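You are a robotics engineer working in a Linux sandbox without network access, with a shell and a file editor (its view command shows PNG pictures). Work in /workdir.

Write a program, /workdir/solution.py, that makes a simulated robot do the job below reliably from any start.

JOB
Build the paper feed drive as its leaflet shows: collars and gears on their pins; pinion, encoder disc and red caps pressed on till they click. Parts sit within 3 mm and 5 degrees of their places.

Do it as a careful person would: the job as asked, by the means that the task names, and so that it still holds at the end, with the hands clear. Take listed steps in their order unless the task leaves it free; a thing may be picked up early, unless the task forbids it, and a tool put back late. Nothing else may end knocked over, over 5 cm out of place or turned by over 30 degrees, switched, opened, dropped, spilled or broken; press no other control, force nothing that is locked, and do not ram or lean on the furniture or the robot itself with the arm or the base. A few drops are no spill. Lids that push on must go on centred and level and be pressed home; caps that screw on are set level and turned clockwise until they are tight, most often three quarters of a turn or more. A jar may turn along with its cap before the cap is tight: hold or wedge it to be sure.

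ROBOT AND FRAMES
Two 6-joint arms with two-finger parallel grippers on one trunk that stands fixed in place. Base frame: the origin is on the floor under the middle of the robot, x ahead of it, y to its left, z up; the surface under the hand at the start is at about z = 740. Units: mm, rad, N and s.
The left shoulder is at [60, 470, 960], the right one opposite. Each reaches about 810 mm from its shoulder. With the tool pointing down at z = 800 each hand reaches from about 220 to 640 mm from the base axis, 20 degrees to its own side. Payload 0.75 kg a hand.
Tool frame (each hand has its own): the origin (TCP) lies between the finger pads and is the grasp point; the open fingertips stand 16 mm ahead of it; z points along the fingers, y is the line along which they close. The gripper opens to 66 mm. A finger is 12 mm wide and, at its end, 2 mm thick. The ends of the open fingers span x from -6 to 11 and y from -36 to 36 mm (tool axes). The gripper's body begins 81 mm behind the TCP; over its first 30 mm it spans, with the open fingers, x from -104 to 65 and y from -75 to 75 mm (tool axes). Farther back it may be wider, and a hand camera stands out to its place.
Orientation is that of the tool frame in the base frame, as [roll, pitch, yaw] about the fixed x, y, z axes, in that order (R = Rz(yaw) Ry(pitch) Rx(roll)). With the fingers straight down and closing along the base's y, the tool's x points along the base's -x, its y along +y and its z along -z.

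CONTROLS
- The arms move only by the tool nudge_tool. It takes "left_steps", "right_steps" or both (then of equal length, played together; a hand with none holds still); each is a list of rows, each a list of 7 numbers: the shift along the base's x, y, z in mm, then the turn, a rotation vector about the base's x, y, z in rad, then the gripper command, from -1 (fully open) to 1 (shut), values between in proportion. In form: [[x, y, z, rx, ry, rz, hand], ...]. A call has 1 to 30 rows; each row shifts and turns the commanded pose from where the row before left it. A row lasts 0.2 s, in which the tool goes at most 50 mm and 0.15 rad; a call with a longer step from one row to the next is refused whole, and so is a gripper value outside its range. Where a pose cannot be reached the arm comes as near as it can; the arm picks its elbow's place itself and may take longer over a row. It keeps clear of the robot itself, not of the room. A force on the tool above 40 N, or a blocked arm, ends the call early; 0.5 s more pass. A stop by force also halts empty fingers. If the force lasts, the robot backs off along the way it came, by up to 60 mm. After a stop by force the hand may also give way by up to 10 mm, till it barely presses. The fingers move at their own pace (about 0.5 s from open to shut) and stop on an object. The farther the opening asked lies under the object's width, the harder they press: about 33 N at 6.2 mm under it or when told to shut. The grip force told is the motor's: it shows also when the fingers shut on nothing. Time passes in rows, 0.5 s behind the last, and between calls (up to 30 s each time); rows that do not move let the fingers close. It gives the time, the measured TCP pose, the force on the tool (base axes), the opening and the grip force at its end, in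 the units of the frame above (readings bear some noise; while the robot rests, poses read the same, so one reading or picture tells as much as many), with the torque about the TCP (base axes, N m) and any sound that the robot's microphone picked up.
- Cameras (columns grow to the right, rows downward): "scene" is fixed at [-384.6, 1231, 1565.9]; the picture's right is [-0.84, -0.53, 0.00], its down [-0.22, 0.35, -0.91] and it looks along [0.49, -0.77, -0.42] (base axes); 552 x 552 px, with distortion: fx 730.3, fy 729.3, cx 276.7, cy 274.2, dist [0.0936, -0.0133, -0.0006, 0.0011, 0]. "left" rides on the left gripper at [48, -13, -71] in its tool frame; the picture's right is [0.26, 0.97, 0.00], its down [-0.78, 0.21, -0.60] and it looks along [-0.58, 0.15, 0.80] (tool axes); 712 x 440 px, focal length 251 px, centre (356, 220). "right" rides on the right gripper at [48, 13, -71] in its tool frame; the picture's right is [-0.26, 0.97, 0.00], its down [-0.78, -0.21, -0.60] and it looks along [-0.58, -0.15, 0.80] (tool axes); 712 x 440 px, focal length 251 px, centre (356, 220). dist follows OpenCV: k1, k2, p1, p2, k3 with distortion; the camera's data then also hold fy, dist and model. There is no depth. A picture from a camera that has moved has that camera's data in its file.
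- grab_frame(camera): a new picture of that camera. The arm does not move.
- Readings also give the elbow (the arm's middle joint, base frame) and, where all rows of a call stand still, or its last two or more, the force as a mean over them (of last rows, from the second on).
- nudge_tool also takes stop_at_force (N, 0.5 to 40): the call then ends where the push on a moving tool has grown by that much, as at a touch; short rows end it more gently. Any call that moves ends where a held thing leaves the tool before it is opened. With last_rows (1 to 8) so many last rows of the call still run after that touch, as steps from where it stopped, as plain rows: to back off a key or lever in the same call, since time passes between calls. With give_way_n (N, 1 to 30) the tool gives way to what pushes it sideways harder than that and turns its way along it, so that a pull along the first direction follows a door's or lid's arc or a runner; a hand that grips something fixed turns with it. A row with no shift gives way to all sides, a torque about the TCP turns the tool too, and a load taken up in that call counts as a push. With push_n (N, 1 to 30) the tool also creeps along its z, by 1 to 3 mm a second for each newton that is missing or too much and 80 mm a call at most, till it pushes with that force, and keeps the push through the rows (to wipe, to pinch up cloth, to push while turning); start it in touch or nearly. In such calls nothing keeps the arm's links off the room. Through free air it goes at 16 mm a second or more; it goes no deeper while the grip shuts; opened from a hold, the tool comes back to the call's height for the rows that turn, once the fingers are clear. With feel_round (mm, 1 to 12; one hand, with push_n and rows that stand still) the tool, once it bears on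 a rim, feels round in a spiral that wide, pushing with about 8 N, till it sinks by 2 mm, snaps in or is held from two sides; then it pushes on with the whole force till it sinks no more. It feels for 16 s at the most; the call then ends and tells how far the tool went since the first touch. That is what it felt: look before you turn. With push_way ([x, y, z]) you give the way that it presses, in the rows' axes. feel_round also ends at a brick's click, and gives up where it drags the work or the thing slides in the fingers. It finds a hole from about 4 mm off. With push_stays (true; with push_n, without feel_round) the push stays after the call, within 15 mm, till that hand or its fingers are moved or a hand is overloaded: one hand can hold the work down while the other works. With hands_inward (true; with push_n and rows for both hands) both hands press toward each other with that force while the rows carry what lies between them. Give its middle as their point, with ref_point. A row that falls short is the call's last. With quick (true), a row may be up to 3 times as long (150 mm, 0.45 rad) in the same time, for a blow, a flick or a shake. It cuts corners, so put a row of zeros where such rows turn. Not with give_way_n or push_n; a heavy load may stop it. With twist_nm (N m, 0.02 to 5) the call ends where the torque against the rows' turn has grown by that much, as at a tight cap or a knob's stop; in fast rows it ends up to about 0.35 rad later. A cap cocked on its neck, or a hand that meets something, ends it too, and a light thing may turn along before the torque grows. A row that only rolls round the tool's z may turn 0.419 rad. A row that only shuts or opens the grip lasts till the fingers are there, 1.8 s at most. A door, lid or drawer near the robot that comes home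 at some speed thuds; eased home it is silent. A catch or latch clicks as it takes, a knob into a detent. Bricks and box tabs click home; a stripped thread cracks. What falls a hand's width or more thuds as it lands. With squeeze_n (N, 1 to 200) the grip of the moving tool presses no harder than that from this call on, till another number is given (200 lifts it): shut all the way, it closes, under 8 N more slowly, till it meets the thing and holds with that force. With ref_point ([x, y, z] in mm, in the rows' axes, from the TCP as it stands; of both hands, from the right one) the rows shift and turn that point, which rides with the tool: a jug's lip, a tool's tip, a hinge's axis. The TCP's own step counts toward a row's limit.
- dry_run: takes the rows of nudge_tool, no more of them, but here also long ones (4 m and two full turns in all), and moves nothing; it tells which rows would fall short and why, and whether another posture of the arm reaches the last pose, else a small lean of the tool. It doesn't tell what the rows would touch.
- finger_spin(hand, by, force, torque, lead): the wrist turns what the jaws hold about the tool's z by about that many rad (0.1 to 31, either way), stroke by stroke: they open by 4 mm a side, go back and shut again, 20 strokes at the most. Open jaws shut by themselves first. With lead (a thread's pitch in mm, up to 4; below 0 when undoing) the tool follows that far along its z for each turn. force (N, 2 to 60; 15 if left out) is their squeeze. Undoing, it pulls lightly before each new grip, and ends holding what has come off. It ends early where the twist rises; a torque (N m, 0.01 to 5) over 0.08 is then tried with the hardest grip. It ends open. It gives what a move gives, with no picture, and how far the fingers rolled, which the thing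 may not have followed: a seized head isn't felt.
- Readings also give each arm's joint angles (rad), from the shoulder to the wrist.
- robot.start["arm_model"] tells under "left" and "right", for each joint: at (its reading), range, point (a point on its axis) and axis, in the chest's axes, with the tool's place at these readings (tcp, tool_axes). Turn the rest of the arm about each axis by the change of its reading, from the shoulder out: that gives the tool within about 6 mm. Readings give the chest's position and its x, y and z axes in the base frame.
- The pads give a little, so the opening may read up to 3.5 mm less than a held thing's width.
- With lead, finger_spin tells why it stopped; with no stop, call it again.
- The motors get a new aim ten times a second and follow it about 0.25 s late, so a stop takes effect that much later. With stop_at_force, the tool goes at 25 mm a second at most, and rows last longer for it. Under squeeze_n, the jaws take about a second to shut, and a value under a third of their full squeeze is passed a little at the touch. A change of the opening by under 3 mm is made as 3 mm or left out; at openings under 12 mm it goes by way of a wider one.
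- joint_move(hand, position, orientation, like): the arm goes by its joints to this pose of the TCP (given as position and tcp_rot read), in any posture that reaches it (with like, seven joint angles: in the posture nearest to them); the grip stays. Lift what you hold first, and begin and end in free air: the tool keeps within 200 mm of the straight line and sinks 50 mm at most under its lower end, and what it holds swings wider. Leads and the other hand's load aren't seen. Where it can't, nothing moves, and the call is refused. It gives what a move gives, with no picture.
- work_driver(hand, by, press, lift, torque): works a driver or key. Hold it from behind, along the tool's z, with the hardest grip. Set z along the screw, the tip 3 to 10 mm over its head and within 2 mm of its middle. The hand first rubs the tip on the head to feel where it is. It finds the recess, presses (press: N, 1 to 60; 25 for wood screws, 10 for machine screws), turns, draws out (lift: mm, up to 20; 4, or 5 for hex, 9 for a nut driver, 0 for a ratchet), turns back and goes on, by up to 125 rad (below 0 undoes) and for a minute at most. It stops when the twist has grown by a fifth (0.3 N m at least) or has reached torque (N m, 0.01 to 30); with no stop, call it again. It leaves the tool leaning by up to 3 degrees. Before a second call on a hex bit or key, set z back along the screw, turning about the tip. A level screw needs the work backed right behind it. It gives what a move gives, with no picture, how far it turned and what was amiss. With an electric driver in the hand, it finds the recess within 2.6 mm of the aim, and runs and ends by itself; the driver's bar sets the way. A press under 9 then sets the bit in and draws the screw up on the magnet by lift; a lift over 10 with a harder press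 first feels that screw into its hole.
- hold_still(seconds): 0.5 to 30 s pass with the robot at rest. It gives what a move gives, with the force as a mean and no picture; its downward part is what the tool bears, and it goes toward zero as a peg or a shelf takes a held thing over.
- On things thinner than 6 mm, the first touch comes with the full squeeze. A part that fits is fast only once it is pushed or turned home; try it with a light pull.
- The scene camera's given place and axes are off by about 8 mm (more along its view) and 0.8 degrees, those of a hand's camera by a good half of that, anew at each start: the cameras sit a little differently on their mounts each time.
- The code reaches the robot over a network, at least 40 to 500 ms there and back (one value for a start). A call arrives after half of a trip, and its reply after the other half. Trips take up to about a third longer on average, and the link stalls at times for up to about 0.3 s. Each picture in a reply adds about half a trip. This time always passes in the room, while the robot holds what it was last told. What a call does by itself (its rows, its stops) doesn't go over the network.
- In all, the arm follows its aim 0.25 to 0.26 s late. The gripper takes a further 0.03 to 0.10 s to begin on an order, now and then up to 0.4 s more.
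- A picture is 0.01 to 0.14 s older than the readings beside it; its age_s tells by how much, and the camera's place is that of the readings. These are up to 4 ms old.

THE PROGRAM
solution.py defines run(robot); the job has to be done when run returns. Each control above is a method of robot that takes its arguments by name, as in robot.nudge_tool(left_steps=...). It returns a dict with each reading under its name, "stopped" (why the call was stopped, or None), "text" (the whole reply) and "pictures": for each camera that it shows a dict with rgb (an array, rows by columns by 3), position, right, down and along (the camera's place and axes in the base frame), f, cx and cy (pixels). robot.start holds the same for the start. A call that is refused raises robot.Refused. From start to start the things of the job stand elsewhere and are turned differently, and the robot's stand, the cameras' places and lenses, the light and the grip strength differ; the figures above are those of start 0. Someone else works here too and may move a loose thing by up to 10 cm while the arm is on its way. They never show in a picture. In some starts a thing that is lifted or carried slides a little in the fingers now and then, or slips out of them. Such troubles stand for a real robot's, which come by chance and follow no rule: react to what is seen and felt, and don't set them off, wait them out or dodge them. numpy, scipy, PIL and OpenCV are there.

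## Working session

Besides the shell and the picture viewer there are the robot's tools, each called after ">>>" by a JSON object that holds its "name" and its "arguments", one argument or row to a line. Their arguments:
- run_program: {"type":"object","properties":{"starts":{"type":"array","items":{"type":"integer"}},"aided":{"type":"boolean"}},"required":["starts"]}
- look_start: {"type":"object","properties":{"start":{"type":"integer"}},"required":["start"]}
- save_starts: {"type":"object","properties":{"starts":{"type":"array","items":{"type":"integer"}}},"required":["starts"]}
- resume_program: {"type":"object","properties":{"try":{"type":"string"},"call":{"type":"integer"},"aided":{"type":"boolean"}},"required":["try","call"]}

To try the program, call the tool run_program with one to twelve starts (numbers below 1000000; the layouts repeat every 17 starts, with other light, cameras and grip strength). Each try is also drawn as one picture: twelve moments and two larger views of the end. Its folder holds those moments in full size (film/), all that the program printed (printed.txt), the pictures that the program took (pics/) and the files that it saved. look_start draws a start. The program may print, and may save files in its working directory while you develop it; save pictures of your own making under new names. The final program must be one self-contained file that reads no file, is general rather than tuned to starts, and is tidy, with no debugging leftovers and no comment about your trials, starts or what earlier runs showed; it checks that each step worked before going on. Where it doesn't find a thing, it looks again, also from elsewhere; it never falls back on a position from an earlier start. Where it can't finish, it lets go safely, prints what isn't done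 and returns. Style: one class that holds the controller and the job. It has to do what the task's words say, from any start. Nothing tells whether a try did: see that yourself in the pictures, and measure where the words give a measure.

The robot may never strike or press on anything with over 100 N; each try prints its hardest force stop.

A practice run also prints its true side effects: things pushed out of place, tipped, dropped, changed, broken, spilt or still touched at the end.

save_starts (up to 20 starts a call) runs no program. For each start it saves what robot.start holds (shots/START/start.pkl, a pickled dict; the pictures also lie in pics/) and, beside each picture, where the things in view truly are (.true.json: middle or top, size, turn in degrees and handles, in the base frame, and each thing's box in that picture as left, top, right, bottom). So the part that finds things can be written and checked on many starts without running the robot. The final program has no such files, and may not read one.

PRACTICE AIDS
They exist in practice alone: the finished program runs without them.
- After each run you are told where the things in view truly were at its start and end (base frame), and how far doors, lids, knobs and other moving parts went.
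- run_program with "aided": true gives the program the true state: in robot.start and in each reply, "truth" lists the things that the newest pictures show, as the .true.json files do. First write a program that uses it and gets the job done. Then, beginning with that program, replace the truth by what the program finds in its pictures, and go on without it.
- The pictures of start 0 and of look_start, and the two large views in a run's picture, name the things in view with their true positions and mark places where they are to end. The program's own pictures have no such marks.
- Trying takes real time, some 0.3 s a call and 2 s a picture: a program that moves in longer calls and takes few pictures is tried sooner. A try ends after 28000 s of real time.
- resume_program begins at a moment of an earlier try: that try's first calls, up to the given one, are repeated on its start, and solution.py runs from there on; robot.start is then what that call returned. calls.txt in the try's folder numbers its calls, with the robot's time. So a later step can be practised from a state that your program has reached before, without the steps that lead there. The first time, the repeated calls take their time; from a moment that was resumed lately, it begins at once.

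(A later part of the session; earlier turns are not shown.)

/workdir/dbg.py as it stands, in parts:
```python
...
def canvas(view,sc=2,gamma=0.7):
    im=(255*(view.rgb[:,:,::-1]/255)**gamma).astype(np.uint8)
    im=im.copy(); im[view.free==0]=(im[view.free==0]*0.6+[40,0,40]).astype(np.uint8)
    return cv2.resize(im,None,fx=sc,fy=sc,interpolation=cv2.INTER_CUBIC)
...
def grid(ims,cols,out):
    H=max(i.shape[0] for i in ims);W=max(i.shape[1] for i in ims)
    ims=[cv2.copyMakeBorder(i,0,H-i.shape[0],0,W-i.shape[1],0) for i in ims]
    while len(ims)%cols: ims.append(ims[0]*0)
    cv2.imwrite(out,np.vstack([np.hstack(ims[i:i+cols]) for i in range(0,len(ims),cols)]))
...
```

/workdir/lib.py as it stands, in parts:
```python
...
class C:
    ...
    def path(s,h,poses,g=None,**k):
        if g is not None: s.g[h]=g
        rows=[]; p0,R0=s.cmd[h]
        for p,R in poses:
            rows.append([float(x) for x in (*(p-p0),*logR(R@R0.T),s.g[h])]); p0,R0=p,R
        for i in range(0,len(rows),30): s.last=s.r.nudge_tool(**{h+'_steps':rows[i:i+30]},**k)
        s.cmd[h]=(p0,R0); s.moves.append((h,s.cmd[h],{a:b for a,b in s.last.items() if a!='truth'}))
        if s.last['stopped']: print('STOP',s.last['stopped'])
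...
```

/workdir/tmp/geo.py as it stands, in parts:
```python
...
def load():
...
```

```bash
cd /workdir && cat main.py exp.py solution.py dbg.py
```

```text
from parts import *
from scipy.ndimage import maximum_filter1d

TIP = np.array([5.0, 0.0, 13.0])
WIDE_OPEN = 66


def raised(pose, height):
    return frame(None, UP * height) @ pose


class Job:
    def __init__(self, robot):
        self.robot, self.fitted, self.loose = robot, [], []
        self.arms = [self.start_arm(hand) for hand in SIDE]

    # ------------------------------------------------------------ moving

    def start_arm(self, hand):
        """What is known of an arm: its readings, the command it follows, and the errors of both."""
        arm = Record(hand=hand, grip=-1.0, load=None, away=False, placed=False)
        self.note(arm, self.robot.start)
        q = inverse(hand, arm.read)
        arm.aim = forward(hand, q + 0.9 * sag_and_slack(hand, q)[0])[0]
        arm.give = np.ones(7)
        arm.give_doubt = np.diag(np.array([1.5, 1.5, 2, .004, .004, .005, .15, .3, .12, .2, .3, .3, .3]) ** 2)
        mount = camera_mount(hand)
        arm.mount = inv(align(make_view(self.robot.start["pictures"][hand]), lambda eye: finger_outline(arm.opening),
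                              inv(mount), mount[:3, 3], [4, 4, 4, .005, .005, .005], search=45).pose)
        arm.state, arm.doubt, arm.looked = np.zeros(10), None, q
        return arm

    def note(self, arm, reply):
        axes = Rotation.from_euler("xyz", reply[arm.hand + "_tcp_rot"]).as_matrix()
        arm.read, arm.opening = frame(axes, reply[arm.hand + "_position"]), reply[arm.hand + "_grip_width"]

    def board(self, arm):
        """The board's pose in the base frame. The state holds six joint offsets, then its place and yaw."""
        return frame(about(2, arm.state[9]), arm.state[6:9])

    def pose_at(self, arm, q):
        return inv(self.board(arm)) @ forward(arm.hand, q + arm.state[:6])[0]

    def tool(self, arm):
        """Where the tool truly is, in the board frame."""
        return self.pose_at(arm, inverse(arm.hand, arm.read))

    def joints(self, arm, pose):
        return inverse(arm.hand, self.board(arm) @ pose) - arm.state[:6]

    def send(self, arm, aims, **options):
        rows = []
        for aim in aims:
            rows.append([*map(float, step_of(aim @ inv(arm.aim), arm.aim[:3, 3])), arm.grip])
            arm.aim = aim
        text = ""
        for first in range(0, len(rows), 30):
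            reply = self.robot.nudge_tool(**{arm.hand + "_steps": rows[first:first + 30]}, **options)
            self.note(arm, reply)
            text += reply["text"]
            if reply["stopped"]:
                arm.aim = arm.read
                arm.give_doubt[:6, :6] += np.diag(np.array([3, 3, 4, .008, .008, .008]) ** 2)
                break
        return Record(stopped=reply["stopped"], text=text)

    def timed(self, arm, corners, pace):
        """Poses along a path through joint space, one for each row, slow at both ends."""
        fine = np.vstack([np.linspace(a, b, 2 + int(np.abs(b - a).max() / 0.1)) for a, b in zip(corners, corners[1:])])
        poses = [forward(arm.hand, q)[0] for q in fine]
        steps = np.array([step_of(b @ inv(a), a[:3, 3]) for a, b in zip(poses, poses[1:])])
        length = np.r_[0, np.cumsum(np.maximum(np.linalg.norm(steps[:, :3], axis=1),
                                               290 * np.linalg.norm(steps[:, 3:], axis=1)) + 1e-6)]
        strides = []
        while sum(strides) < length[-1]:
            count = len(strides) + 1
            strides = [min(pace, 15.0 * (i + 1), 3.5 * (count - i) ** 1.5) for i in range(count)]
        marks = np.cumsum(strides) * length[-1] / sum(strides)
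        return [forward(arm.hand, [np.interp(mark, length, column) for column in fine.T])[0] for mark in marks]

    def aim_for(self, arm, q, way=0.0):
        """The joint command that holds the arm at q, having come there moving the given way."""
        sag, slack = sag_and_slack(arm.hand, q)
        return q + arm.give[0] * sag + way * arm.give[1:] * slack

    def drive(self, arm, legs, pace=38.0, free=True, **options):
        """Moves through legs of joint angles, slowing between them; a free move also refines the arm's model."""
        q, last, aims = inverse(arm.hand, arm.read), inverse(arm.hand, arm.aim), []
        for leg in legs:
            corners = []
            for goal in leg:
                change, way = goal - q, np.clip((goal - q) / CREEP, -1, 1)
                corners += [self.aim_for(arm, q, way), self.aim_for(arm, goal, way)]
                q = goal
            aims += self.timed(arm, [last, corners[0]], 38.0)[:-1] if np.abs(corners[0] - last).max() > 0.045 else []
            aims += [forward(arm.hand, corners[0])[0]] + self.timed(arm, corners, pace)
            last = corners[-1]
        reply = self.send(arm, aims + [aims[-1], forward(arm.hand, self.aim_for(arm, q))[0]], **options)
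        if free and not reply.stopped:
            self.learn(arm, q, change, way, len(aims))
        return reply

    def learn(self, arm, goal, change, way, rows):
        """Corrects the assumed command, sag and friction by how far a move fell short (a Kalman update)."""
        (pose, slope), (sag, slack) = forward(arm.hand, goal), sag_and_slack(arm.hand, goal)
        miss = slope @ (goal - inverse(arm.hand, arm.read))
        effect = np.c_[-np.eye(6, 3), -np.vstack([np.zeros((3, 3)), pose[:3, :3]]), slope @ sag, slope * way * slack]
        stuck = slope * (0.0007 + 1.5 * slack * np.exp(-np.abs(change) / 0.003))
        arm.give_doubt[:6, :6] += np.diag(JITTER ** 2) * 0.015 * rows
        spread = effect @ arm.give_doubt @ effect.T + np.diag(JITTER ** 2) + stuck @ stuck.T
        spread *= max(1.0, miss @ np.linalg.solve(spread, miss) / 25)
        gain = arm.give_doubt @ effect.T @ np.linalg.inv(spread)
        step = gain @ miss
        arm.give_doubt -= gain @ effect @ arm.give_doubt
        arm.give = np.clip(arm.give + step[6:], 0.4, 1.8)
        arm.aim = frame(arm.aim[:3, :3] @ turn(step[3:6]), arm.aim[:3, 3] + step[:3])

    def move(self, arm, pose, pace=38.0, free=True, **options):
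        """Moves the tool straight to a nearby pose in the board frame."""
        start = self.tool(arm)
        step = step_of(pose @ inv(start), start[:3, 3])
        shares = np.linspace(0, 1, 2 + int(np.linalg.norm(step[:3]) / 25))[1:]
        leg = [self.joints(arm, shifted(share * step, start[:3, 3]) @ start) for share in shares]
        return self.drive(arm, [leg], pace, free, **options)

    def travel(self, arm, pose, avoid=None):
        """Goes up as far as is needed to pass over everything, across, and straight down to the pose."""
        start, obstacles = self.tool(arm), self.obstacles(avoid)
        a, b = self.joints(arm, start), self.joints(arm, pose)
        count = 2 + int(max(np.linalg.norm((pose - start)[:3, 3]) / 25, np.abs(b - a).max() / 0.2))
        stations = [self.pose_at(arm, q) for q in np.linspace(a, b, count)]
        opening, heights = max(arm.opening, 33 * (1 - arm.grip)), []
        for station, height in zip(stations, np.linspace(start[2, 3], pose[2, 3], count)):
            while height < 260 and self.clearance(arm, raised(station, height - station[2, 3]), opening, obstacles,
                                                  arm.load, floor=20) < 14:
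                height += 4
            heights.append(height)
        level = np.minimum(np.maximum.accumulate(heights), np.maximum.accumulate(heights[::-1])[::-1])
        level = np.minimum(maximum_filter1d(level, 3), max(heights))
        across = [self.joints(arm, raised(station, z - station[2, 3])) for station, z in zip(stations, level)]
        legs = [across[1:]]
        if level[0] > start[2, 3] + 3:
            legs.insert(0, [self.joints(arm, raised(start, (level[0] - start[2, 3]) / 2)), across[0]])
        if level[-1] > pose[2, 3] + 0.5:
            legs.append([self.joints(arm, raised(pose, (level[-1] - pose[2, 3]) / 2)), b])
        arm.away = False
        return self.drive(arm, legs)

    def set_grip(self, arm, opening, **options):
        arm.grip = float(np.clip(1 - opening / 33, -1, 1))
        return self.send(arm, [arm.aim], **options)

    # ------------------------------------------------------------ room to move

    def obstacles(self, but=None):
        solids = [c for kind, place in self.fitted for c in cylinders_of(kind, place)]
        solids += [c for part in self.loose if part is not but for c in cylinders_of(part.kind, part.pose[:3, 3])]
        return np.vstack([furniture(), rims(solids)]) if solids else furniture()

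    def clearance(self, arm, pose, opening, obstacles, load=None, floor=None):
        """How far the hand and its load stay from the obstacles, from the robot's stand and from a floor."""
        solids = hand_solids(round(opening)) + ([] if load is None else [load.solid])
        near = carry(inv(pose), obstacles[np.linalg.norm(obstacles - carry(pose, [-20, 0, -60]), axis=1) < 150])
        gaps = [(near @ solid.equations[:, :3].T + solid.equations[:, 3]).max(axis=1).min(initial=50) for solid in solids]
        corners = carry(pose, np.vstack([solid.points for solid in solids]))
        body = carry(pose, np.vstack([solid.points for solid in solids[2:4]]))
        gaps += [(body[:, 2] - PLATE_TOP * on_plate(body, 15)).min() - 4, 50 if floor is None else corners[:, 2].min() - floor]
        body = carry(self.board(arm), body)
        gaps += [np.maximum(body[:, 0] - STAND_FRONT, body[:, 2] - STAND_TOP).min() - 12,
                 np.linalg.norm(body[:, :2] - shoulder(arm.hand)[:2], axis=1).min() - 125]
        return min(gaps)

    def bearing(self, arm, point):
        """The heading from the shoulder to a point, in the board frame."""
        x, y, _ = point - carry(inv(self.board(arm)), shoulder(arm.hand))
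        return np.arctan2(y, x)

    # ------------------------------------------------------------ looking

    def viewpoint(self, arm, target, height):
        """An easy pose from which the hand camera has the target well above the fingers in its picture."""
        choices = []
        for lean in (0.2, 0.35, 0.5, 0.65):
            for aside in (0.25, 0.5, 0.8, 1.2):
                pose = frame(tool_axes(self.bearing(arm, target) + aside * SIDE[arm.hand], lean))
                ray = (pose @ arm.mount)[:3, :3] @ [0, -0.35, 1]
                pose[:3, 3] = target + ray * height / ray[2] - carry(pose, arm.mount[:3, 3])
                gap = self.clearance(arm, pose, WIDE_OPEN, furniture())
                choices.append((strain(self.joints(arm, pose)) + max(0, 25 - gap) / 10 + 0.1 * aside - 0.3 * lean, pose))
        return min(choices, key=lambda choice: choice[0])

    def picture(self, arm):
        view = make_view(self.robot.grab_frame(camera=arm.hand)["pictures"][arm.hand])
        mask_fingers(view, arm.mount, arm.opening)
        return view

    def locate(self, arm, view, start=None):
        """Fits the board to the picture and corrects the arm's joint offsets by it (a Kalman update)."""
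        tool, axes, q = self.tool(arm), self.board(arm)[:3, :3], inverse(arm.hand, arm.read)
        slope = forward(arm.hand, q)[1]
        slope = np.c_[np.vstack([axes.T @ slope[:3], axes.T @ slope[3:]]), np.vstack([-axes.T, np.zeros((3, 3))]),
                      -np.r_[np.cross(UP, tool[:3, 3]), UP]]
        gone, arm.looked = min(np.linalg.norm(q - arm.looked), 1.5), q
        arm.doubt[:6, :6] += np.diag((np.array([1, 2, 2, 3, 3, 3]) * (0.0003 + 0.0012 * gone)) ** 2)
        doubt = slope @ arm.doubt @ slope.T + np.diag(np.array([.3, .3, .3, .002, .002, .002]) ** 2)
        expected = inv(tool @ arm.mount)
        blockers = [c for part in self.loose for c in cylinders_of(part.kind, part.pose[:3, 3], -2)]
        if arm.load is not None:
            blockers += cylinders_of(arm.load.kind, carry(tool, arm.load.pose[:3, 3]), -2)
        view.fit = fit = align(view, lambda eye: board_outline(eye, self.fitted, blockers), expected, tool[:3, 3], doubt,
                               search=0 if start is not None else int(np.clip(8 * np.trace(doubt) ** 0.5, 8, 36)),
                               start=start, noise=2.0)
        view.step = np.zeros(6)
        view.good = fit.support > 0.3
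        if view.good:
            view.step = -step_of(inv(expected) @ fit.pose, tool[:3, 3])
            gain = arm.doubt @ slope.T @ np.linalg.inv(doubt)
            arm.state = arm.state + gain @ view.step
            arm.doubt = arm.doubt - gain @ (doubt - np.linalg.inv(fit.information + np.linalg.inv(doubt))) @ gain.T
        view.pose = inv(self.tool(arm) @ arm.mount)
        return view

    def look(self, arm):
        return self.locate(arm, self.picture(arm))

    def find_board(self, arm):
        """Looks down at the table from one place after another until mat and plate are recognised."""
        side = SIDE[arm.hand]
        for x, y, heading in ((370, 120, -0.55), (330, 220, -0.45), (420, 60, -0.6), (400, 330, -0.1), (330, 60, -0.7)):
            self.drive(arm, [[inverse(arm.hand, frame(tool_axes(heading * side, 0.62), [x, y * side, 965]))]])
            view = self.picture(arm)
            camera = arm.read @ arm.mount
            rough = find_mat(view, camera)
            if rough is None:
                continue
            fit = align(view, lambda eye: board_outline(eye, []), inv(camera) @ rough, np.zeros(3),
                        [8, 8, 12, .05, .05, .03], search=24)
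            if fit.support < 0.5 or fit.count < 250:
                continue
            arm.state = np.r_[np.zeros(6), rough[:3, 3], np.arctan2(rough[1, 0], rough[0, 0])]
            arm.doubt = np.diag(np.array([.015, .025, .025, .035, .035, .035, 30, 30, 5, .06]) ** 2)
            if self.locate(arm, view, fit.pose).good:
                self.locate(arm, view, fit.pose)
                return view
        raise RuntimeError("the plate was not found")

    def park(self, arm):
        """Takes a hand to its own side, high over the table."""
        if not arm.away:
            side = SIDE[arm.hand]
            home = frame(tool_axes(0.25 * side, 0.35), [370, 400 * side, 950])
            if arm.doubt is None:
                aside = frame(arm.read[:3, :3], [340, 400 * side, max(arm.read[2, 3], 990)])
                self.drive(arm, [[inverse(arm.hand, aside), inverse(arm.hand, home)]])
            else:
                self.travel(arm, inv(self.board(arm)) @ home)
            arm.away = True
import sys; sys.path.insert(0,'/workdir')
from main import *
from dbg import canvas,show_fit,dots
import pickle,time
np.set_printoptions(precision=2,suppress=True,linewidth=170)
class Exp(Job):
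    n=0
    def say(s,*a): print(*a,file=s.f,flush=True)
    def __init__(s,robot):
        s.f=open('out.txt','w'); s.views=[]; super().__init__(robot)
    def picture(s,arm):
        r=s.robot.grab_frame(camera=arm.hand); v=make_view(r['pictures'][arm.hand]); mask_fingers(v,arm.mount,arm.opening); v.truth=r.get('truth'); return v
    def locate(s,arm,v,start=None):
        super().locate(arm,v,start); s.say('   look',arm.hand[0],v.fit.count,round(v.fit.support,2),v.step[:3],np.degrees(v.step[3:]))
        s.views.append(dict(rgb=v.rgb.astype(np.uint8),f=v.f,centre=v.centre,free=v.free,pose=v.pose,truth=v.truth,hand=arm.hand,board=s.board(arm),mount=arm.mount,opening=arm.opening,q=inverse(arm.hand,arm.read),fitpose=v.fit.pose,info=v.fit.information)); return v
    def learn(s,arm,goal,change,way,rows):
        m=forward(arm.hand,goal)[1]@(goal-inverse(arm.hand,arm.read)); super().learn(arm,goal,change,way,rows); s.say('      miss',arm.hand[0],rows,m[:3],m[3:]*1000,'give',arm.give)
    def send(s,arm,aims,**k):
        r=super().send(arm,aims,**k); t=[l for l in r.text.split('\n') if l and not l.startswith(('left','right','chest','truth','time'))]
        if t or r.stopped: s.say('   |',r.stopped,t)
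        return r
    def note(s,arm,r): super().note(arm,r); arm.force=np.array(r[arm.hand+'_force']); s.time=r['time']
    def draw(s,v,*fits):
        im=canvas(v,2); show_fit(im,v.fit)
        for f in fits: show_fit(im,f)
        s.n+=1; cv2.imwrite(f'd{s.n:02d}.jpg',im); s.say(' drew',s.n)
    def save(s): pickle.dump(s.views,open('views.pkl','wb'))
import sys; sys.path.insert(0,'/workdir')
from exp import *
def run(robot):
    s=Exp(robot)
    try:
        for a in s.arms: s.park(a)
        for a in s.arms:
            sd=SIDE[a.hand]; v=s.find_board(a); s.say('board',a.state[6:],a.state[:6]*1000,s.time); things={}
            for x,y,h in ((-70,40,210),(-30,200,210),(-60,330,210)):
                c,T=s.viewpoint(a,np.array([x,y*sd,0.]),h); s.travel(a,T); s.say('station',x,y,round(c,2),s.joints(a,T)); v=s.look(a)
                for t in v.truth: things[t['name'],t['centre'][0]]=t
            s.say('board',a.state[6:],a.state[:6]*1000,s.time); a.grip=1-30/33
            P=[np.array(t['centre'])-a.state[6:9] for t in things.values() if t['name'] in KINDS]; P.sort(key=lambda p:-sd*p[1])
            for p in P[:7:2]:
                p[2]=55; C=[]
                for lean in (0.15,0.3,0.45,0.6):
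                    for aside in (0.3,0.7,1.2):
                        R=tool_axes(s.bearing(a,p)+aside*sd,lean); T=frame(R,p-R@TIP); C.append((strain(s.joints(a,T))+max(0,12-s.clearance(a,T,30,furniture()))+abs(lean-.45)+.1*aside,T))
                c,T=min(C,key=lambda x:x[0]); s.say('close',p,c)
                if c<1.3: s.travel(a,T); v=s.look(a)
            a.grip=-1; s.park(a)
        s.say('end',s.time)
    finally: s.save()
import cv2,numpy as np,pickle
from core import *
np.set_printoptions(precision=2,suppress=True,linewidth=170)
def canvas(view,sc=2,gamma=0.7):
    im=(255*(view.rgb[:,:,::-1]/255)**gamma).astype(np.uint8)
    im=im.copy(); im[view.free==0]=(im[view.free==0]*0.6+[40,0,40]).astype(np.uint8)
    return cv2.resize(im,None,fx=sc,fy=sc,interpolation=cv2.INTER_CUBIC)
def dots(im,uv,col,sc=2,r=1):
    for p in uv:
        if np.all(np.abs(p)<3000): cv2.circle(im,tuple(np.rint(((p+0.5)*sc-0.5)*8).astype(int)),int(r*8),col,-1,cv2.LINE_AA,3)
def show_fit(im,fit,sc=2):
    if fit.count:
        dots(im,fit.scan.uv[fit.agree>0.3],(0,255,0),sc); dots(im,fit.scan.uv[fit.agree<=0.3],(0,0,255),sc)
def grid(ims,cols,out):
    H=max(i.shape[0] for i in ims);W=max(i.shape[1] for i in ims)
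    ims=[cv2.copyMakeBorder(i,0,H-i.shape[0],0,W-i.shape[1],0) for i in ims]
    while len(ims)%cols: ims.append(ims[0]*0)
    cv2.imwrite(out,np.vstack([np.hstack(ims[i:i+cols]) for i in range(0,len(ims),cols)]))
def nominal(s):
    al=unit(np.array([-0.5765,0.1525*s,0.8027])); r=np.array([0.2563*s,0.9666,0]); r=unit(r-al*(r@al))
    return frame(np.array([r,np.cross(al,r),al]).T,[48,-13.*s,-71.5])
def given(P): return frame(np.array([P['right'],P['down'],P['along']]).T,P['position'])
def plot(series,w=400,h=230,lines=False,title=''):
    im=np.full((h,w,3),255,np.uint8); X=np.concatenate([s[0] for s in series]); Y=np.concatenate([s[1] for s in series])
    x0,x1,y0,y1=X.min(),X.max()+1e-9,Y.min(),Y.max()+1e-9
    f=lambda x,y:np.c_[35+(np.asarray(x)-x0)/(x1-x0)*(w-42),h-18-(np.asarray(y)-y0)/(y1-y0)*(h-26)]
    def ticks(a,b):
        s=10**np.floor(np.log10((b-a)/4)); s*=min([1,2,5,10],key=lambda k:abs((b-a)/(k*s)-6)); return np.arange(np.ceil(a/s),b/s)*s
    for t in ticks(x0,x1): p=f([t,t],[y0,y1]).astype(int); cv2.line(im,p[0],p[1],(220,)*3); cv2.putText(im,f'{t:g}',(p[0,0]-8,h-4),0,.35,0)
    for t in ticks(y0,y1): p=f([x0,x1],[t,t]).astype(int); cv2.line(im,p[0],p[1],(220,)*3); cv2.putText(im,f'{t:g}',(1,p[0,1]+3),0,.35,0)
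    for (x,y),c in zip(series,[(200,60,0),(0,60,230),(0,160,0),(160,0,160)]*3):
        p=f(x,y); dots(im,p,c,1,1.8)
        if lines: cv2.polylines(im,[p.astype(np.int32)],False,c,1,cv2.LINE_AA)
    cv2.putText(im,title,(40,12),0,.4,0); return im
```

```bash
cd /workdir && cat old/main.py | sed -n 60,198p; cat old/exp.py
```

```text
def board_outline(eye, fitted):
    (hx, hy), z, (x0, x1, y0, y1), edges = PLATE_HALF, PLATE_TOP, MAT, []
    for s in (-1, 1):
        edges += [line([s * hx, a, z], [s * hx, b, z], [s, 0, 0], 30, BLUER) for a, b in ((22 - hy, -16), (16, hy - 22))]
        edges += [line([a, s * hy, z], [b, s * hy, z], [0, s, 0], 8, BLUER) for a, b in ((22 - hx, -14), (14, hx - 22))]
    plate = np.vstack(edges)
    rim = np.vstack([line([x0, y0, 0], [x0, y1, 0], [1, 0, 0], 100, BLUER), line([x1, y0, 0], [x1, y1, 0], [-1, 0, 0], 100, BLUER),
                     line([x0, y0, 0], [x1, y0, 0], [0, 1, 0], 50, BLUER), line([x0, y1, 0], [x1, y1, 0], [0, -1, 0], 50, BLUER)])
    edges = [plate[facing(plate, eye) < 0], rim[facing(rim, eye) > 0.02],
             circle([*PINS["motor"][:2], z], MOTOR_RADIUS, 30, BRIGHTER)]
    solids = []
    for x, y, height in PINS.values():
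        top, foot = circle([x, y, z + height - 0.7], PIN_RADIUS, 14), circle([x, y, z], PIN_RADIUS, 14)
        edges += [flanks((x, y, PIN_RADIUS, z + 1, z + height - 1.5), eye, 10), top[facing(top, eye) < 0.25],
                  foot[facing(foot, eye) > 0.15]]
        solids.append((x, y, PIN_RADIUS - 0.2, z, z + height - 0.9))
    for kind, place in fitted:
        edges.append(part_outline(kind, eye, place))
        solids += cylinders_of(kind, place, 0.3)
    edges = np.vstack(edges)
    return edges[~hidden(edges[:, :3], eye, solids)]


def picture_pose(picture):
    return frame(np.c_[picture["right"], picture["down"], picture["along"]], picture["position"])


class Job:
    def __init__(self, robot, origin):
        self.robot, self.fitted, self.arms = robot, [], {}
        for hand in SIDE:
            arm = self.arms[hand] = Record(hand=hand, grip=-1.0, droop=np.zeros(6), slack=SLACK.copy(), unsure=np.full(6, 1e-4), load=None)
            self.note(arm, robot.start)
            arm.aim = frame(np.diag([-1.0, 1.0, -1.0]), arm.read[:3, 3])
            picture, mount = robot.start["pictures"][hand], camera_mount(hand)
            arm.mount = inv(align(make_view(picture), lambda eye: finger_outline(arm.opening), inv(mount), mount[:3, 3],
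                                  [4, 4, 4, .005, .005, .005], search=45).pose)
            arm.state = np.r_[np.zeros(6), origin, 0]
            arm.doubt = np.diag(np.array([.01, .02, .02, .03, .03, .03, 8, 8, 5, .01]) ** 2)

    def note(self, arm, reply):
        arm.read = frame(Rotation.from_euler("xyz", reply[arm.hand + "_tcp_rot"]).as_matrix(), reply[arm.hand + "_position"])
        arm.opening, arm.force = reply[arm.hand + "_grip_width"], np.array(reply[arm.hand + "_force"])

    def board(self, arm):
        return frame(about(2, arm.state[9]), arm.state[6:9])

    def tool(self, arm):
        return inv(self.board(arm)) @ forward(arm.hand, inverse(arm.hand, arm.read) + arm.state[:6])[0]

    def joints(self, arm, pose):
        return inverse(arm.hand, self.board(arm) @ pose) - arm.state[:6]

    def send(self, arm, aims, **options):
        rows = []
        for aim in aims:
            rows.append([float(v) for v in (*(aim[:3, 3] - arm.aim[:3, 3]), *turn_vector(aim[:3, :3] @ arm.aim[:3, :3].T), arm.grip)])
            arm.aim = aim
        for first in range(0, len(rows), 30):
            reply = self.robot.nudge_tool(**{arm.hand + "_steps": rows[first:first + 30]}, **options)
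            self.note(arm, reply)
            if reply["stopped"]:
                arm.aim = arm.read
                break
        return reply

    def timed(self, arm, corners, pace):
        """Poses along a path through joint space, one for each row, slow at both ends."""
        fine = np.vstack([np.linspace(a, b, 2 + int(np.abs(b - a).max() / 0.1)) for a, b in zip(corners, corners[1:])])
        poses = [forward(arm.hand, q)[0] for q in fine]
        steps = np.array([step_of(b @ inv(a), a[:3, 3]) for a, b in zip(poses, poses[1:])])
        length = np.r_[0, np.cumsum(np.maximum(np.linalg.norm(steps[:, :3], axis=1),
                                               290 * np.linalg.norm(steps[:, 3:], axis=1)) + 1e-6)]
        strides = []
        while sum(strides) < length[-1]:
            count = len(strides) + 1
            strides = [min(pace, 15.0 * (i + 1), 3.5 * (count - i) ** 1.5) for i in range(count)]
        marks = np.cumsum(strides) * length[-1] / sum(strides)
        return [forward(arm.hand, [np.interp(mark, length, column) for column in fine.T])[0] for mark in marks]

    def move(self, arm, poses, pace=38.0, free=True, **options):
        start = q = inverse(arm.hand, arm.read)
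        corners, aims = [], []
        for pose in poses:
            goal = self.joints(arm, pose)
            way = np.clip((goal - q) / CREEP, -1, 1)
            lead = arm.droop + way * arm.slack
            corners += [q + lead, goal + lead]
            q = goal
        first = inverse(arm.hand, arm.aim)
        if np.abs(corners[0] - first).max() < 0.06:
            aims.append(forward(arm.hand, corners[0])[0])
        else:
            corners[0] = first
        aims += self.timed(arm, corners, pace)
        reply = self.send(arm, aims + [aims[-1], forward(arm.hand, goal + arm.droop)[0]], **options)
        if free and not reply["stopped"]:
            error = goal - inverse(arm.hand, arm.read)
            arm.unsure += (0.03 * np.linalg.norm((goal - start)[:3])) ** 2 + 0.0003 ** 2
            slope = np.stack([0.3 + 0.7 * np.abs(way), way])
            doubt = np.stack([arm.unsure, (0.15 * SLACK) ** 2])
            gain = doubt * slope / ((doubt * slope ** 2).sum(axis=0) + JITTER ** 2)
            arm.droop += gain[0] * error
            arm.slack = np.clip(arm.slack + gain[1] * error, 0.5 * SLACK, 1.6 * SLACK)
            arm.unsure *= 1 - gain[0] * slope[0]
        return reply

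    def settle(self, arm, pose, tolerance=1.0, tries=4):
        for _ in range(tries):
            miss = (self.tool(arm)[:3, 3] - pose[:3, 3]) * [1, 1, 0.5]
            if np.linalg.norm(miss) < tolerance: break
            self.move(arm, [pose])

    def set_grip(self, arm, opening, **options):
        arm.grip = float(np.clip(1 - opening / 33, -1, 1))
        return self.send(arm, [arm.aim], **options)

    def look(self, arm):
        picture = self.robot.grab_frame(camera=arm.hand)["pictures"][arm.hand]
        view = make_view(picture)
        mask_fingers(view, arm.mount, arm.opening)
        tool, axes = self.tool(arm), self.board(arm)[:3, :3]
        slope = forward(arm.hand, inverse(arm.hand, arm.read))[1]
        slope = np.c_[np.vstack([axes.T @ slope[:3], axes.T @ slope[3:]]), np.vstack([-axes.T, np.zeros((3, 3))]),
                      -np.r_[np.cross(UP, tool[:3, 3]), UP]]
        arm.doubt[:6, :6] += np.diag(np.array([.0005, .001, .001, .002, .002, .002]) ** 2)
        doubt = slope @ arm.doubt @ slope.T + np.diag(np.array([.3, .3, .3, .002, .002, .002]) ** 2)
        expected = inv(tool @ arm.mount)
        fit = align(view, lambda eye: board_outline(eye, self.fitted), expected, tool[:3, 3], doubt,
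                    search=40 if doubt[0, 0] > 9 else 10, noise=2.0)
        step = -step_of(inv(expected) @ fit.pose, tool[:3, 3])
        gain = arm.doubt @ slope.T @ np.linalg.inv(doubt)
        arm.state = arm.state + gain @ step
        arm.doubt = arm.doubt - gain @ (doubt - np.linalg.inv(fit.information + np.linalg.inv(doubt))) @ gain.T
        view.pose, view.fit, view.step = fit.pose, fit, step
        view.tool = inv(fit.pose) @ inv(arm.mount)
        return view
import sys; sys.path.insert(0,'/workdir')
from main import *
from dbg import canvas,show_fit,dots
np.set_printoptions(precision=2,suppress=True,linewidth=170)
class Exp(Job):
    n=0
    def say(s,*a): print(*a,file=s.f,flush=True)
    def __init__(s,robot,origin):
        s.f=open('out.txt','w'); s.origin=np.array(origin,float); super().__init__(robot,s.origin); s.truth=robot.start.get('truth')
    def look(s,arm):
        v=super().look(arm); s.say(' look',v.fit.count,round(v.fit.support,2),v.step[:3],np.degrees(v.step[3:])); return v
    def draw(s,v,*fits):
        im=canvas(v,2); show_fit(im,v.fit)
        for f in fits: show_fit(im,f)
        s.n+=1; cv2.imwrite(f'd{s.n:02d}.png',im); s.say(' drew',s.n)
    def tell(s,tag,arm,r=None):
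        T=s.tool(arm); s.say(tag,'tip',carry(T,TIP),'open',arm.opening,'F',arm.force, 'load',None if arm.load is None else (carry(T,arm.load[:3,3]),np.degrees((T@arm.load)[:2,2])))
        if r:
            t=r['text']; s.say('   |',r['stopped'],'|',[l for l in t.split('\n') if not l.startswith(('left_','right_','chest','truth'))])
    def grasp(s,arm,place,z,lean,off=0.35):
        d=place[:2]+arm.state[6:8]-shoulder(arm.hand)[:2]; R=tool_axes(np.arctan2(d[1],d[0])+off*SIDE[arm.hand],lean)
        return frame(R,np.r_[place[:2],z]-R@(TIP-[2*min(1,lean/0.4),0,0]))
    def find(s,v,kind,place,sp=3):
        f=align(v,lambda e:part_outline(kind,e),v.pose@frame(None,place),[0,0,0],[sp,sp,0.3,1e-3,1e-3,1e-3],search=12)
        return (inv(v.pose)@f.pose)[:3,3],f
    def pick(s,arm,kind,xy,z,lean,off=0.35,floor=0):
        place=np.r_[np.array(xy)-s.origin[:2],floor]; up=lambda T,d: frame(None,[0,0,d])@T
        r=KINDS[kind].tiers[-1][0]; G=s.grasp(arm,place,z,lean,off)
        T=s.tool(arm); arm.grip=1-(2*r+14)/33
        s.move(arm,[up(T,max(0,100-T[2,3])),up(G,100-G[2,3]),up(G,45)]); s.tell('above',arm)
        v=s.look(arm); place,f=s.find(v,kind,place); s.say(kind,place+s.origin,f.support); s.draw(v,f)
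        G=s.grasp(arm,place,z,lean,off); s.move(arm,[up(G,18)]); s.settle(arm,up(G,18),1.5,2); s.tell('near',arm)
        v=s.look(arm); place,f=s.find(v,kind,place); s.say(kind,place+s.origin,f.support); s.draw(v,f)
        G=s.grasp(arm,place,z,lean,off); s.move(arm,[G],pace=10,free=False); s.tell('down',arm); s.say('want',carry(G,TIP)); (s.settle(arm,G,1.2,2) if 'gear' not in kind else 0); s.tell('down',arm)
        r=s.set_grip(arm,0); T=s.tool(arm); arm.load=inv(T)@frame(about(2,np.arctan2(T[0,1],-T[1,1])),place); arm.kind=kind; s.tell('shut',arm,r)
        v=s.look(arm); s.held(arm,v)
        s.move(arm,[up(T,100-T[2,3])],pace=20); s.tell('lifted',arm)
    def held(s,arm,v):
        f=align(v,lambda e:part_outline(arm.kind,e),inv(arm.mount)@arm.load,[0,0,KINDS[arm.kind].tiers[-1][1]-4],[2,2,.5,.003,.003,1e-4],search=10,noise=2)
        new=arm.mount@f.pose; d=step_of(inv(arm.load)@new,np.zeros(3)); s.say(' held',round(f.support,2),d[:3],np.degrees(d[3:]),'top in tool',carry(new,[0,0,KINDS[arm.kind].tiers[-1][1]])); arm.load=new; s.draw(v,f)
    def over(s,arm,pin,gap,off=0.35):
        x,y,h=PINS[pin]; d=np.array([x,y])+arm.state[6:8]-shoulder(arm.hand)[:2]
        P=inv(arm.load); head=np.arctan2(d[1],d[0])+off*SIDE[arm.hand]-np.arctan2(P[1,0],P[0,0])
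        return frame(about(2,head),[x,y,PLATE_TOP+h+1.5+gap])@P
    def hover(s,arm,pin,off=0.35):
        T=s.over(arm,pin,12,off); s.move(arm,[frame(None,[0,0,100-T[2,3]])@T,T]); s.tell('hover',arm)
        v=s.look(arm); s.held(arm,v)
        T=s.over(arm,pin,3,off); s.move(arm,[T]); s.settle(arm,T,1.0,3); s.tell('low',arm); s.say('pin',PINS[pin])
        v=s.look(arm); s.held(arm,v); s.tell('low',arm)
    def away(s,arm):
        r=s.set_grip(arm,arm.opening+7); s.tell('open',arm,r); arm.load=None
        T=s.tool(arm); s.move(arm,[frame(None,[0,0,20])@T,frame(None,[0,0,100-T[2,3]])@T],pace=15); v=s.look(arm); s.draw(v)

    def off(s,A,pin,tag):
        T=s.tool(A)@A.load; d=T[:3,3]-[*PINS[pin][:2],PLATE_TOP+PINS[pin][2]+1.5]; s.say('  ',tag,d,np.degrees(T[:2,2]),A.force); return d
    def see(s,A):
        v=Job.look(s,A); h=KINDS[A.kind].tiers[-1][1]-5
        f=align(v,lambda e:part_outline(A.kind,e),inv(A.mount)@A.load,[0,0,h],[1.5,.6,1,.02,.12,1e-4],search=10,noise=1.5)
        d=step_of(inv(A.load)@A.mount@f.pose,np.array([0,0,h])); s.say('        look',v.step[:3],'held',round(f.support,2),d[:3],np.degrees(d[3:5]))
    def thread(s,A,pin,depth=6):
        s.say(pin); T=s.over(A,pin,10); U=s.tool(A)
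        s.move(A,[frame(None,[0,0,85-U[2,3]])@U,frame(None,[0,0,85-T[2,3]])@T,T]); s.off(A,pin,'hover'); s.see(A)
        for n in range(5):
            for k in range(4):
                s.move(A,[s.over(A,pin,2.5)],pace=8); d=s.off(A,pin,'low  ')
                if np.linalg.norm(d[:2])<1: break
            s.move(A,[s.over(A,pin,-depth)],pace=4,free=False); s.see(A); d=s.off(A,pin,'down ')
            if d[2]<-1.5: return True
    def press(s,A,pin,forces,K=np.array([70,70,70,24,24,24.])):
        for F in forces:
            d=s.off(A,pin,'pre  ') if A.load is not None else 0
            T=s.over(A,pin,d[2]) if A.load is not None else s.spot
            q=s.joints(A,T); J=forward(A.hand,q)[1]; tau=-F*J[2]/1000
            aim=q+A.droop+tau/K+np.clip(tau/0.2,-1,1)*A.slack
            r=s.send(A,s.timed(A,[inverse(A.hand,A.aim),aim],10)+[forward(A.hand,aim)[0]]*2); s.tell(f'F={F}',A,r); s.say('   dq',(inverse(A.hand,A.read)-q)*1000,(aim-inverse(A.hand,A.read)-A.droop)*1000,'tau',tau)
            if 'click' in r['text']: break
        s.see(A); s.off(A,pin,'end  ')
        q=inverse(A.hand,A.read); s.send(A,s.timed(A,[inverse(A.hand,A.aim),q+A.droop],20)); s.see(A); s.off(A,pin,'relax')
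```

```bash
cd /workdir && python3 -c "
import pickle,glob,numpy as np
for f in sorted(glob.glob('runs/016_start*/views.pkl')):
    V=pickle.load(open(f,'rb')); print(f,len(V))
V=pickle.load(open(f,'rb'))
for t in V[0]['truth']: print(t)
T=pickle.load(open('tmp/truth.pkl','rb'))
o,th=T[14]; print(o)
for t in th: print(t)
"; du -sh runs; df -h . | tail -1
```

```text
runs/016_start34/views.pkl 17
runs/016_start35/views.pkl 18
runs/016_start37/views.pkl 18
runs/016_start39/views.pkl 18
runs/016_start40/views.pkl 18
runs/016_start41/views.pkl 18
runs/016_start42/views.pkl 18
runs/016_start43/views.pkl 18
runs/016_start45/views.pkl 18
runs/016_start47/views.pkl 17
runs/016_start48/views.pkl 18
runs/016_start50/views.pkl 17
{'name': 'white gear', 'centre': [463.0, -149.0, 755.0], 'size': [43.0, 43.0, 18.0], 'yaw': 98.0, 'tilt': 0, 'foot_top_z': [746.0, 764.0]}
{'name': 'black gear', 'centre': [305.0, -158.0, 755.0], 'size': [51.0, 51.0, 18.0], 'yaw': -115.0, 'tilt': 0, 'foot_top_z': [746.0, 764.0]}
{'name': 'short collar', 'centre': [353.0, 382.0, 750.0], 'size': [14.0, 13.0, 9.0], 'yaw': 24.0, 'tilt': 0, 'foot_top_z': [746.0, 755.0]}
{'name': 'cream gear', 'centre': [450.0, 310.0, 755.0], 'size': [55.0, 55.0, 18.0], 'yaw': -90.0, 'tilt': 0, 'foot_top_z': [746.0, 764.0]}
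{'name': 'tall collar', 'centre': [361.0, 442.0, 749.0], 'size': [14.0, 13.0, 18.0], 'yaw': -71.0, 'tilt': 0, 'foot_top_z': [740.0, 758.0]}
{'name': 'orange gear', 'centre': [308.0, -39.0, 755.0], 'size': [35.0, 35.0, 18.0], 'yaw': -66.0, 'tilt': 0, 'foot_top_z': [746.0, 764.0]}
{'name': 'grey gear', 'centre': [446.0, 403.0, 755.0], 'size': [39.0, 39.0, 18.0], 'yaw': 17.0, 'tilt': 0, 'foot_top_z': [746.0, 764.0]}
{'name': 'short collar', 'centre': [280.0, 252.0, 750.0], 'size': [14.0, 13.0, 9.0], 'yaw': 156.0, 'tilt': 0, 'foot_top_z': [746.0, 755.0]}
{'name': 'green gear', 'centre': [397.0, -92.0, 755.0], 'size': [47.0, 47.0, 18.0], 'yaw': -7.0, 'tilt': 0, 'foot_top_z': [746.0, 764.0]}
{'name': 'tall collar', 'centre': [283.0, 394.0, 755.0], 'size': [14.0, 13.0, 18.0], 'yaw': -38.0, 'tilt': 0, 'foot_top_z': [746.0, 764.0]}
{'name': 'motor pinion', 'centre': [277.0, 162.0, 755.0], 'size': [15.0, 15.0, 18.0], 'yaw': -133.0, 'tilt': 0, 'foot_top_z': [746.0, 764.0]}
{'name': 'encoder disc', 'centre': [327.0, 284.0, 753.0], 'size': [32.0, 30.0, 14.0], 'yaw': 114.0, 'tilt': 0, 'foot_top_z': [746.0, 760.0]}
{'name': 'retaining cap', 'centre': [270.0, 310.0, 752.0], 'size': [13.0, 13.0, 12.0], 'yaw': -171.0, 'tilt': 0, 'foot_top_z': [746.0, 758.0]}
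{'name': 'retaining cap', 'centre': [288.0, 56.0, 752.0], 'size': [13.0, 13.0, 12.0], 'yaw': 75.0, 'tilt': 0, 'foot_top_z': [746.0, 758.0]}
{'name': 'retaining cap', 'centre': [269.0, 204.0, 752.0], 'size': [13.0, 13.0, 12.0], 'yaw': -131.0, 'tilt': 0, 'foot_top_z': [746.0, 758.0]}
{'name': 'retaining cap', 'centre': [314.0, -91.0, 752.0], 'size': [13.0, 13.0, 12.0], 'yaw': -50.0, 'tilt': 0, 'foot_top_z': [746.0, 758.0]}
[575.  80. 746.]
{'name': 'white gear', 'centre': [609.0, -200.0, 755.0], 'size': [43.0, 43.0, 18.0], 'yaw': 91.0, 'tilt': 0, 'foot_top_z': [746.0, 764.0]}
{'name': 'black gear', 'centre': [603.0, -113.0, 755.0], 'size': [51.0, 51.0, 18.0], 'yaw': 76.0, 'tilt': 0, 'foot_top_z': [746.0, 764.0]}
{'name': 'short collar', 'centre': [476.0, 255.0, 750.0], 'size': [14.0, 13.0, 9.0], 'yaw': 149.0, 'tilt': 0, 'foot_top_z': [746.0, 755.0], 'box': [382, 200, 391, 210]}
{'name': 'cream gear', 'centre': [525.0, 310.0, 755.0], 'size': [55.0, 55.0, 18.0], 'yaw': 96.0, 'tilt': 0, 'foot_top_z': [746.0, 764.0], 'box': [391, 218, 423, 244]}
{'name': 'tall collar', 'centre': [551.0, 256.0, 755.0], 'size': [14.0, 13.0, 18.0], 'yaw': -108.0, 'tilt': 0, 'foot_top_z': [746.0, 764.0], 'box': [372, 233, 380, 245]}
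{'name': 'orange gear', 'centre': [538.0, -157.0, 755.0], 'size': [35.0, 35.0, 18.0], 'yaw': -170.0, 'tilt': 0, 'foot_top_z': [746.0, 764.0]}
{'name': 'grey gear', 'centre': [612.0, 335.0, 755.0], 'size': [39.0, 39.0, 18.0], 'yaw': -90.0, 'tilt': 0, 'foot_top_z': [746.0, 764.0], 'box': [394, 258, 414, 276]}
{'name': 'short collar', 'centre': [478.0, 104.0, 750.0], 'size': [14.0, 13.0, 9.0], 'yaw': 49.0, 'tilt': 0, 'foot_top_z': [746.0, 755.0], 'box': [295, 183, 304, 193]}
{'name': 'green gear', 'centre': [442.0, -172.0, 755.0], 'size': [47.0, 47.0, 18.0], 'yaw': -48.0, 'tilt': 0, 'foot_top_z': [746.0, 764.0], 'box': [93, 108, 134, 144]}
{'name': 'tall collar', 'centre': [429.0, 132.0, 755.0], 'size': [14.0, 13.0, 18.0], 'yaw': 174.0, 'tilt': 0, 'foot_top_z': [746.0, 764.0], 'box': [315, 159, 325, 172]}
{'name': 'motor pinion', 'centre': [646.0, 397.0, 747.0], 'size': [15.0, 15.0, 18.0], 'yaw': -40.0, 'tilt': 90, 'foot_top_z': [737.0, 758.0], 'box': [420, 275, 431, 287]}
{'name': 'encoder disc', 'centre': [431.0, 255.0, 753.0], 'size': [32.0, 30.0, 14.0], 'yaw': -40.0, 'tilt': 0, 'foot_top_z': [746.0, 760.0], 'box': [385, 172, 404, 190]}
{'name': 'retaining cap', 'centre': [475.0, 209.0, 752.0], 'size': [13.0, 13.0, 12.0], 'yaw': 19.0, 'tilt': 0, 'foot_top_z': [746.0, 758.0], 'box': [357, 194, 365, 204]}
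{'name': 'retaining cap', 'centre': [430.0, 15.0, 752.0], 'size': [13.0, 13.0, 12.0], 'yaw': -9.0, 'tilt': 0, 'foot_top_z': [746.0, 758.0]}
{'name': 'retaining cap', 'centre': [444.0, 336.0, 752.0], 'size': [13.0, 13.0, 12.0], 'yaw': 78.0, 'tilt': 0, 'foot_top_z': [746.0, 758.0]}
{'name': 'retaining cap', 'centre': [434.0, -33.0, 752.0], 'size': [13.0, 13.0, 12.0], 'yaw': -37.0, 'tilt': 0, 'foot_top_z': [746.0, 758.0], 'box': [205, 138, 218, 149]}
739M	runs
/dev/vda        252G  2.8G   79G   4% /
```

```bash
cd /workdir && cat > tmp/v.py <<'E'
import sys; sys.path.insert(0,'/workdir')
from parts import *
from dbg import *
import glob
def load(f):
    out=[]
    for d in pickle.load(open(f,'rb')):
        rgb=d['rgb'].astype(np.float32); v=Record(**d); v.rgb=rgb; v.soft=cv2.GaussianBlur(rgb,(0,0),0.6); out.append(v)
    return out
E
python3 - <<'E'
import sys; sys.path.insert(0,'/workdir/tmp')
from v import *
V=load('runs/016_start48/views.pkl')
grid([canvas(v,1) for v in [V[i] for i in (1,2,3,4,5,6)]],2,'tmp/a.png')
E
```

```text
(no output)
```

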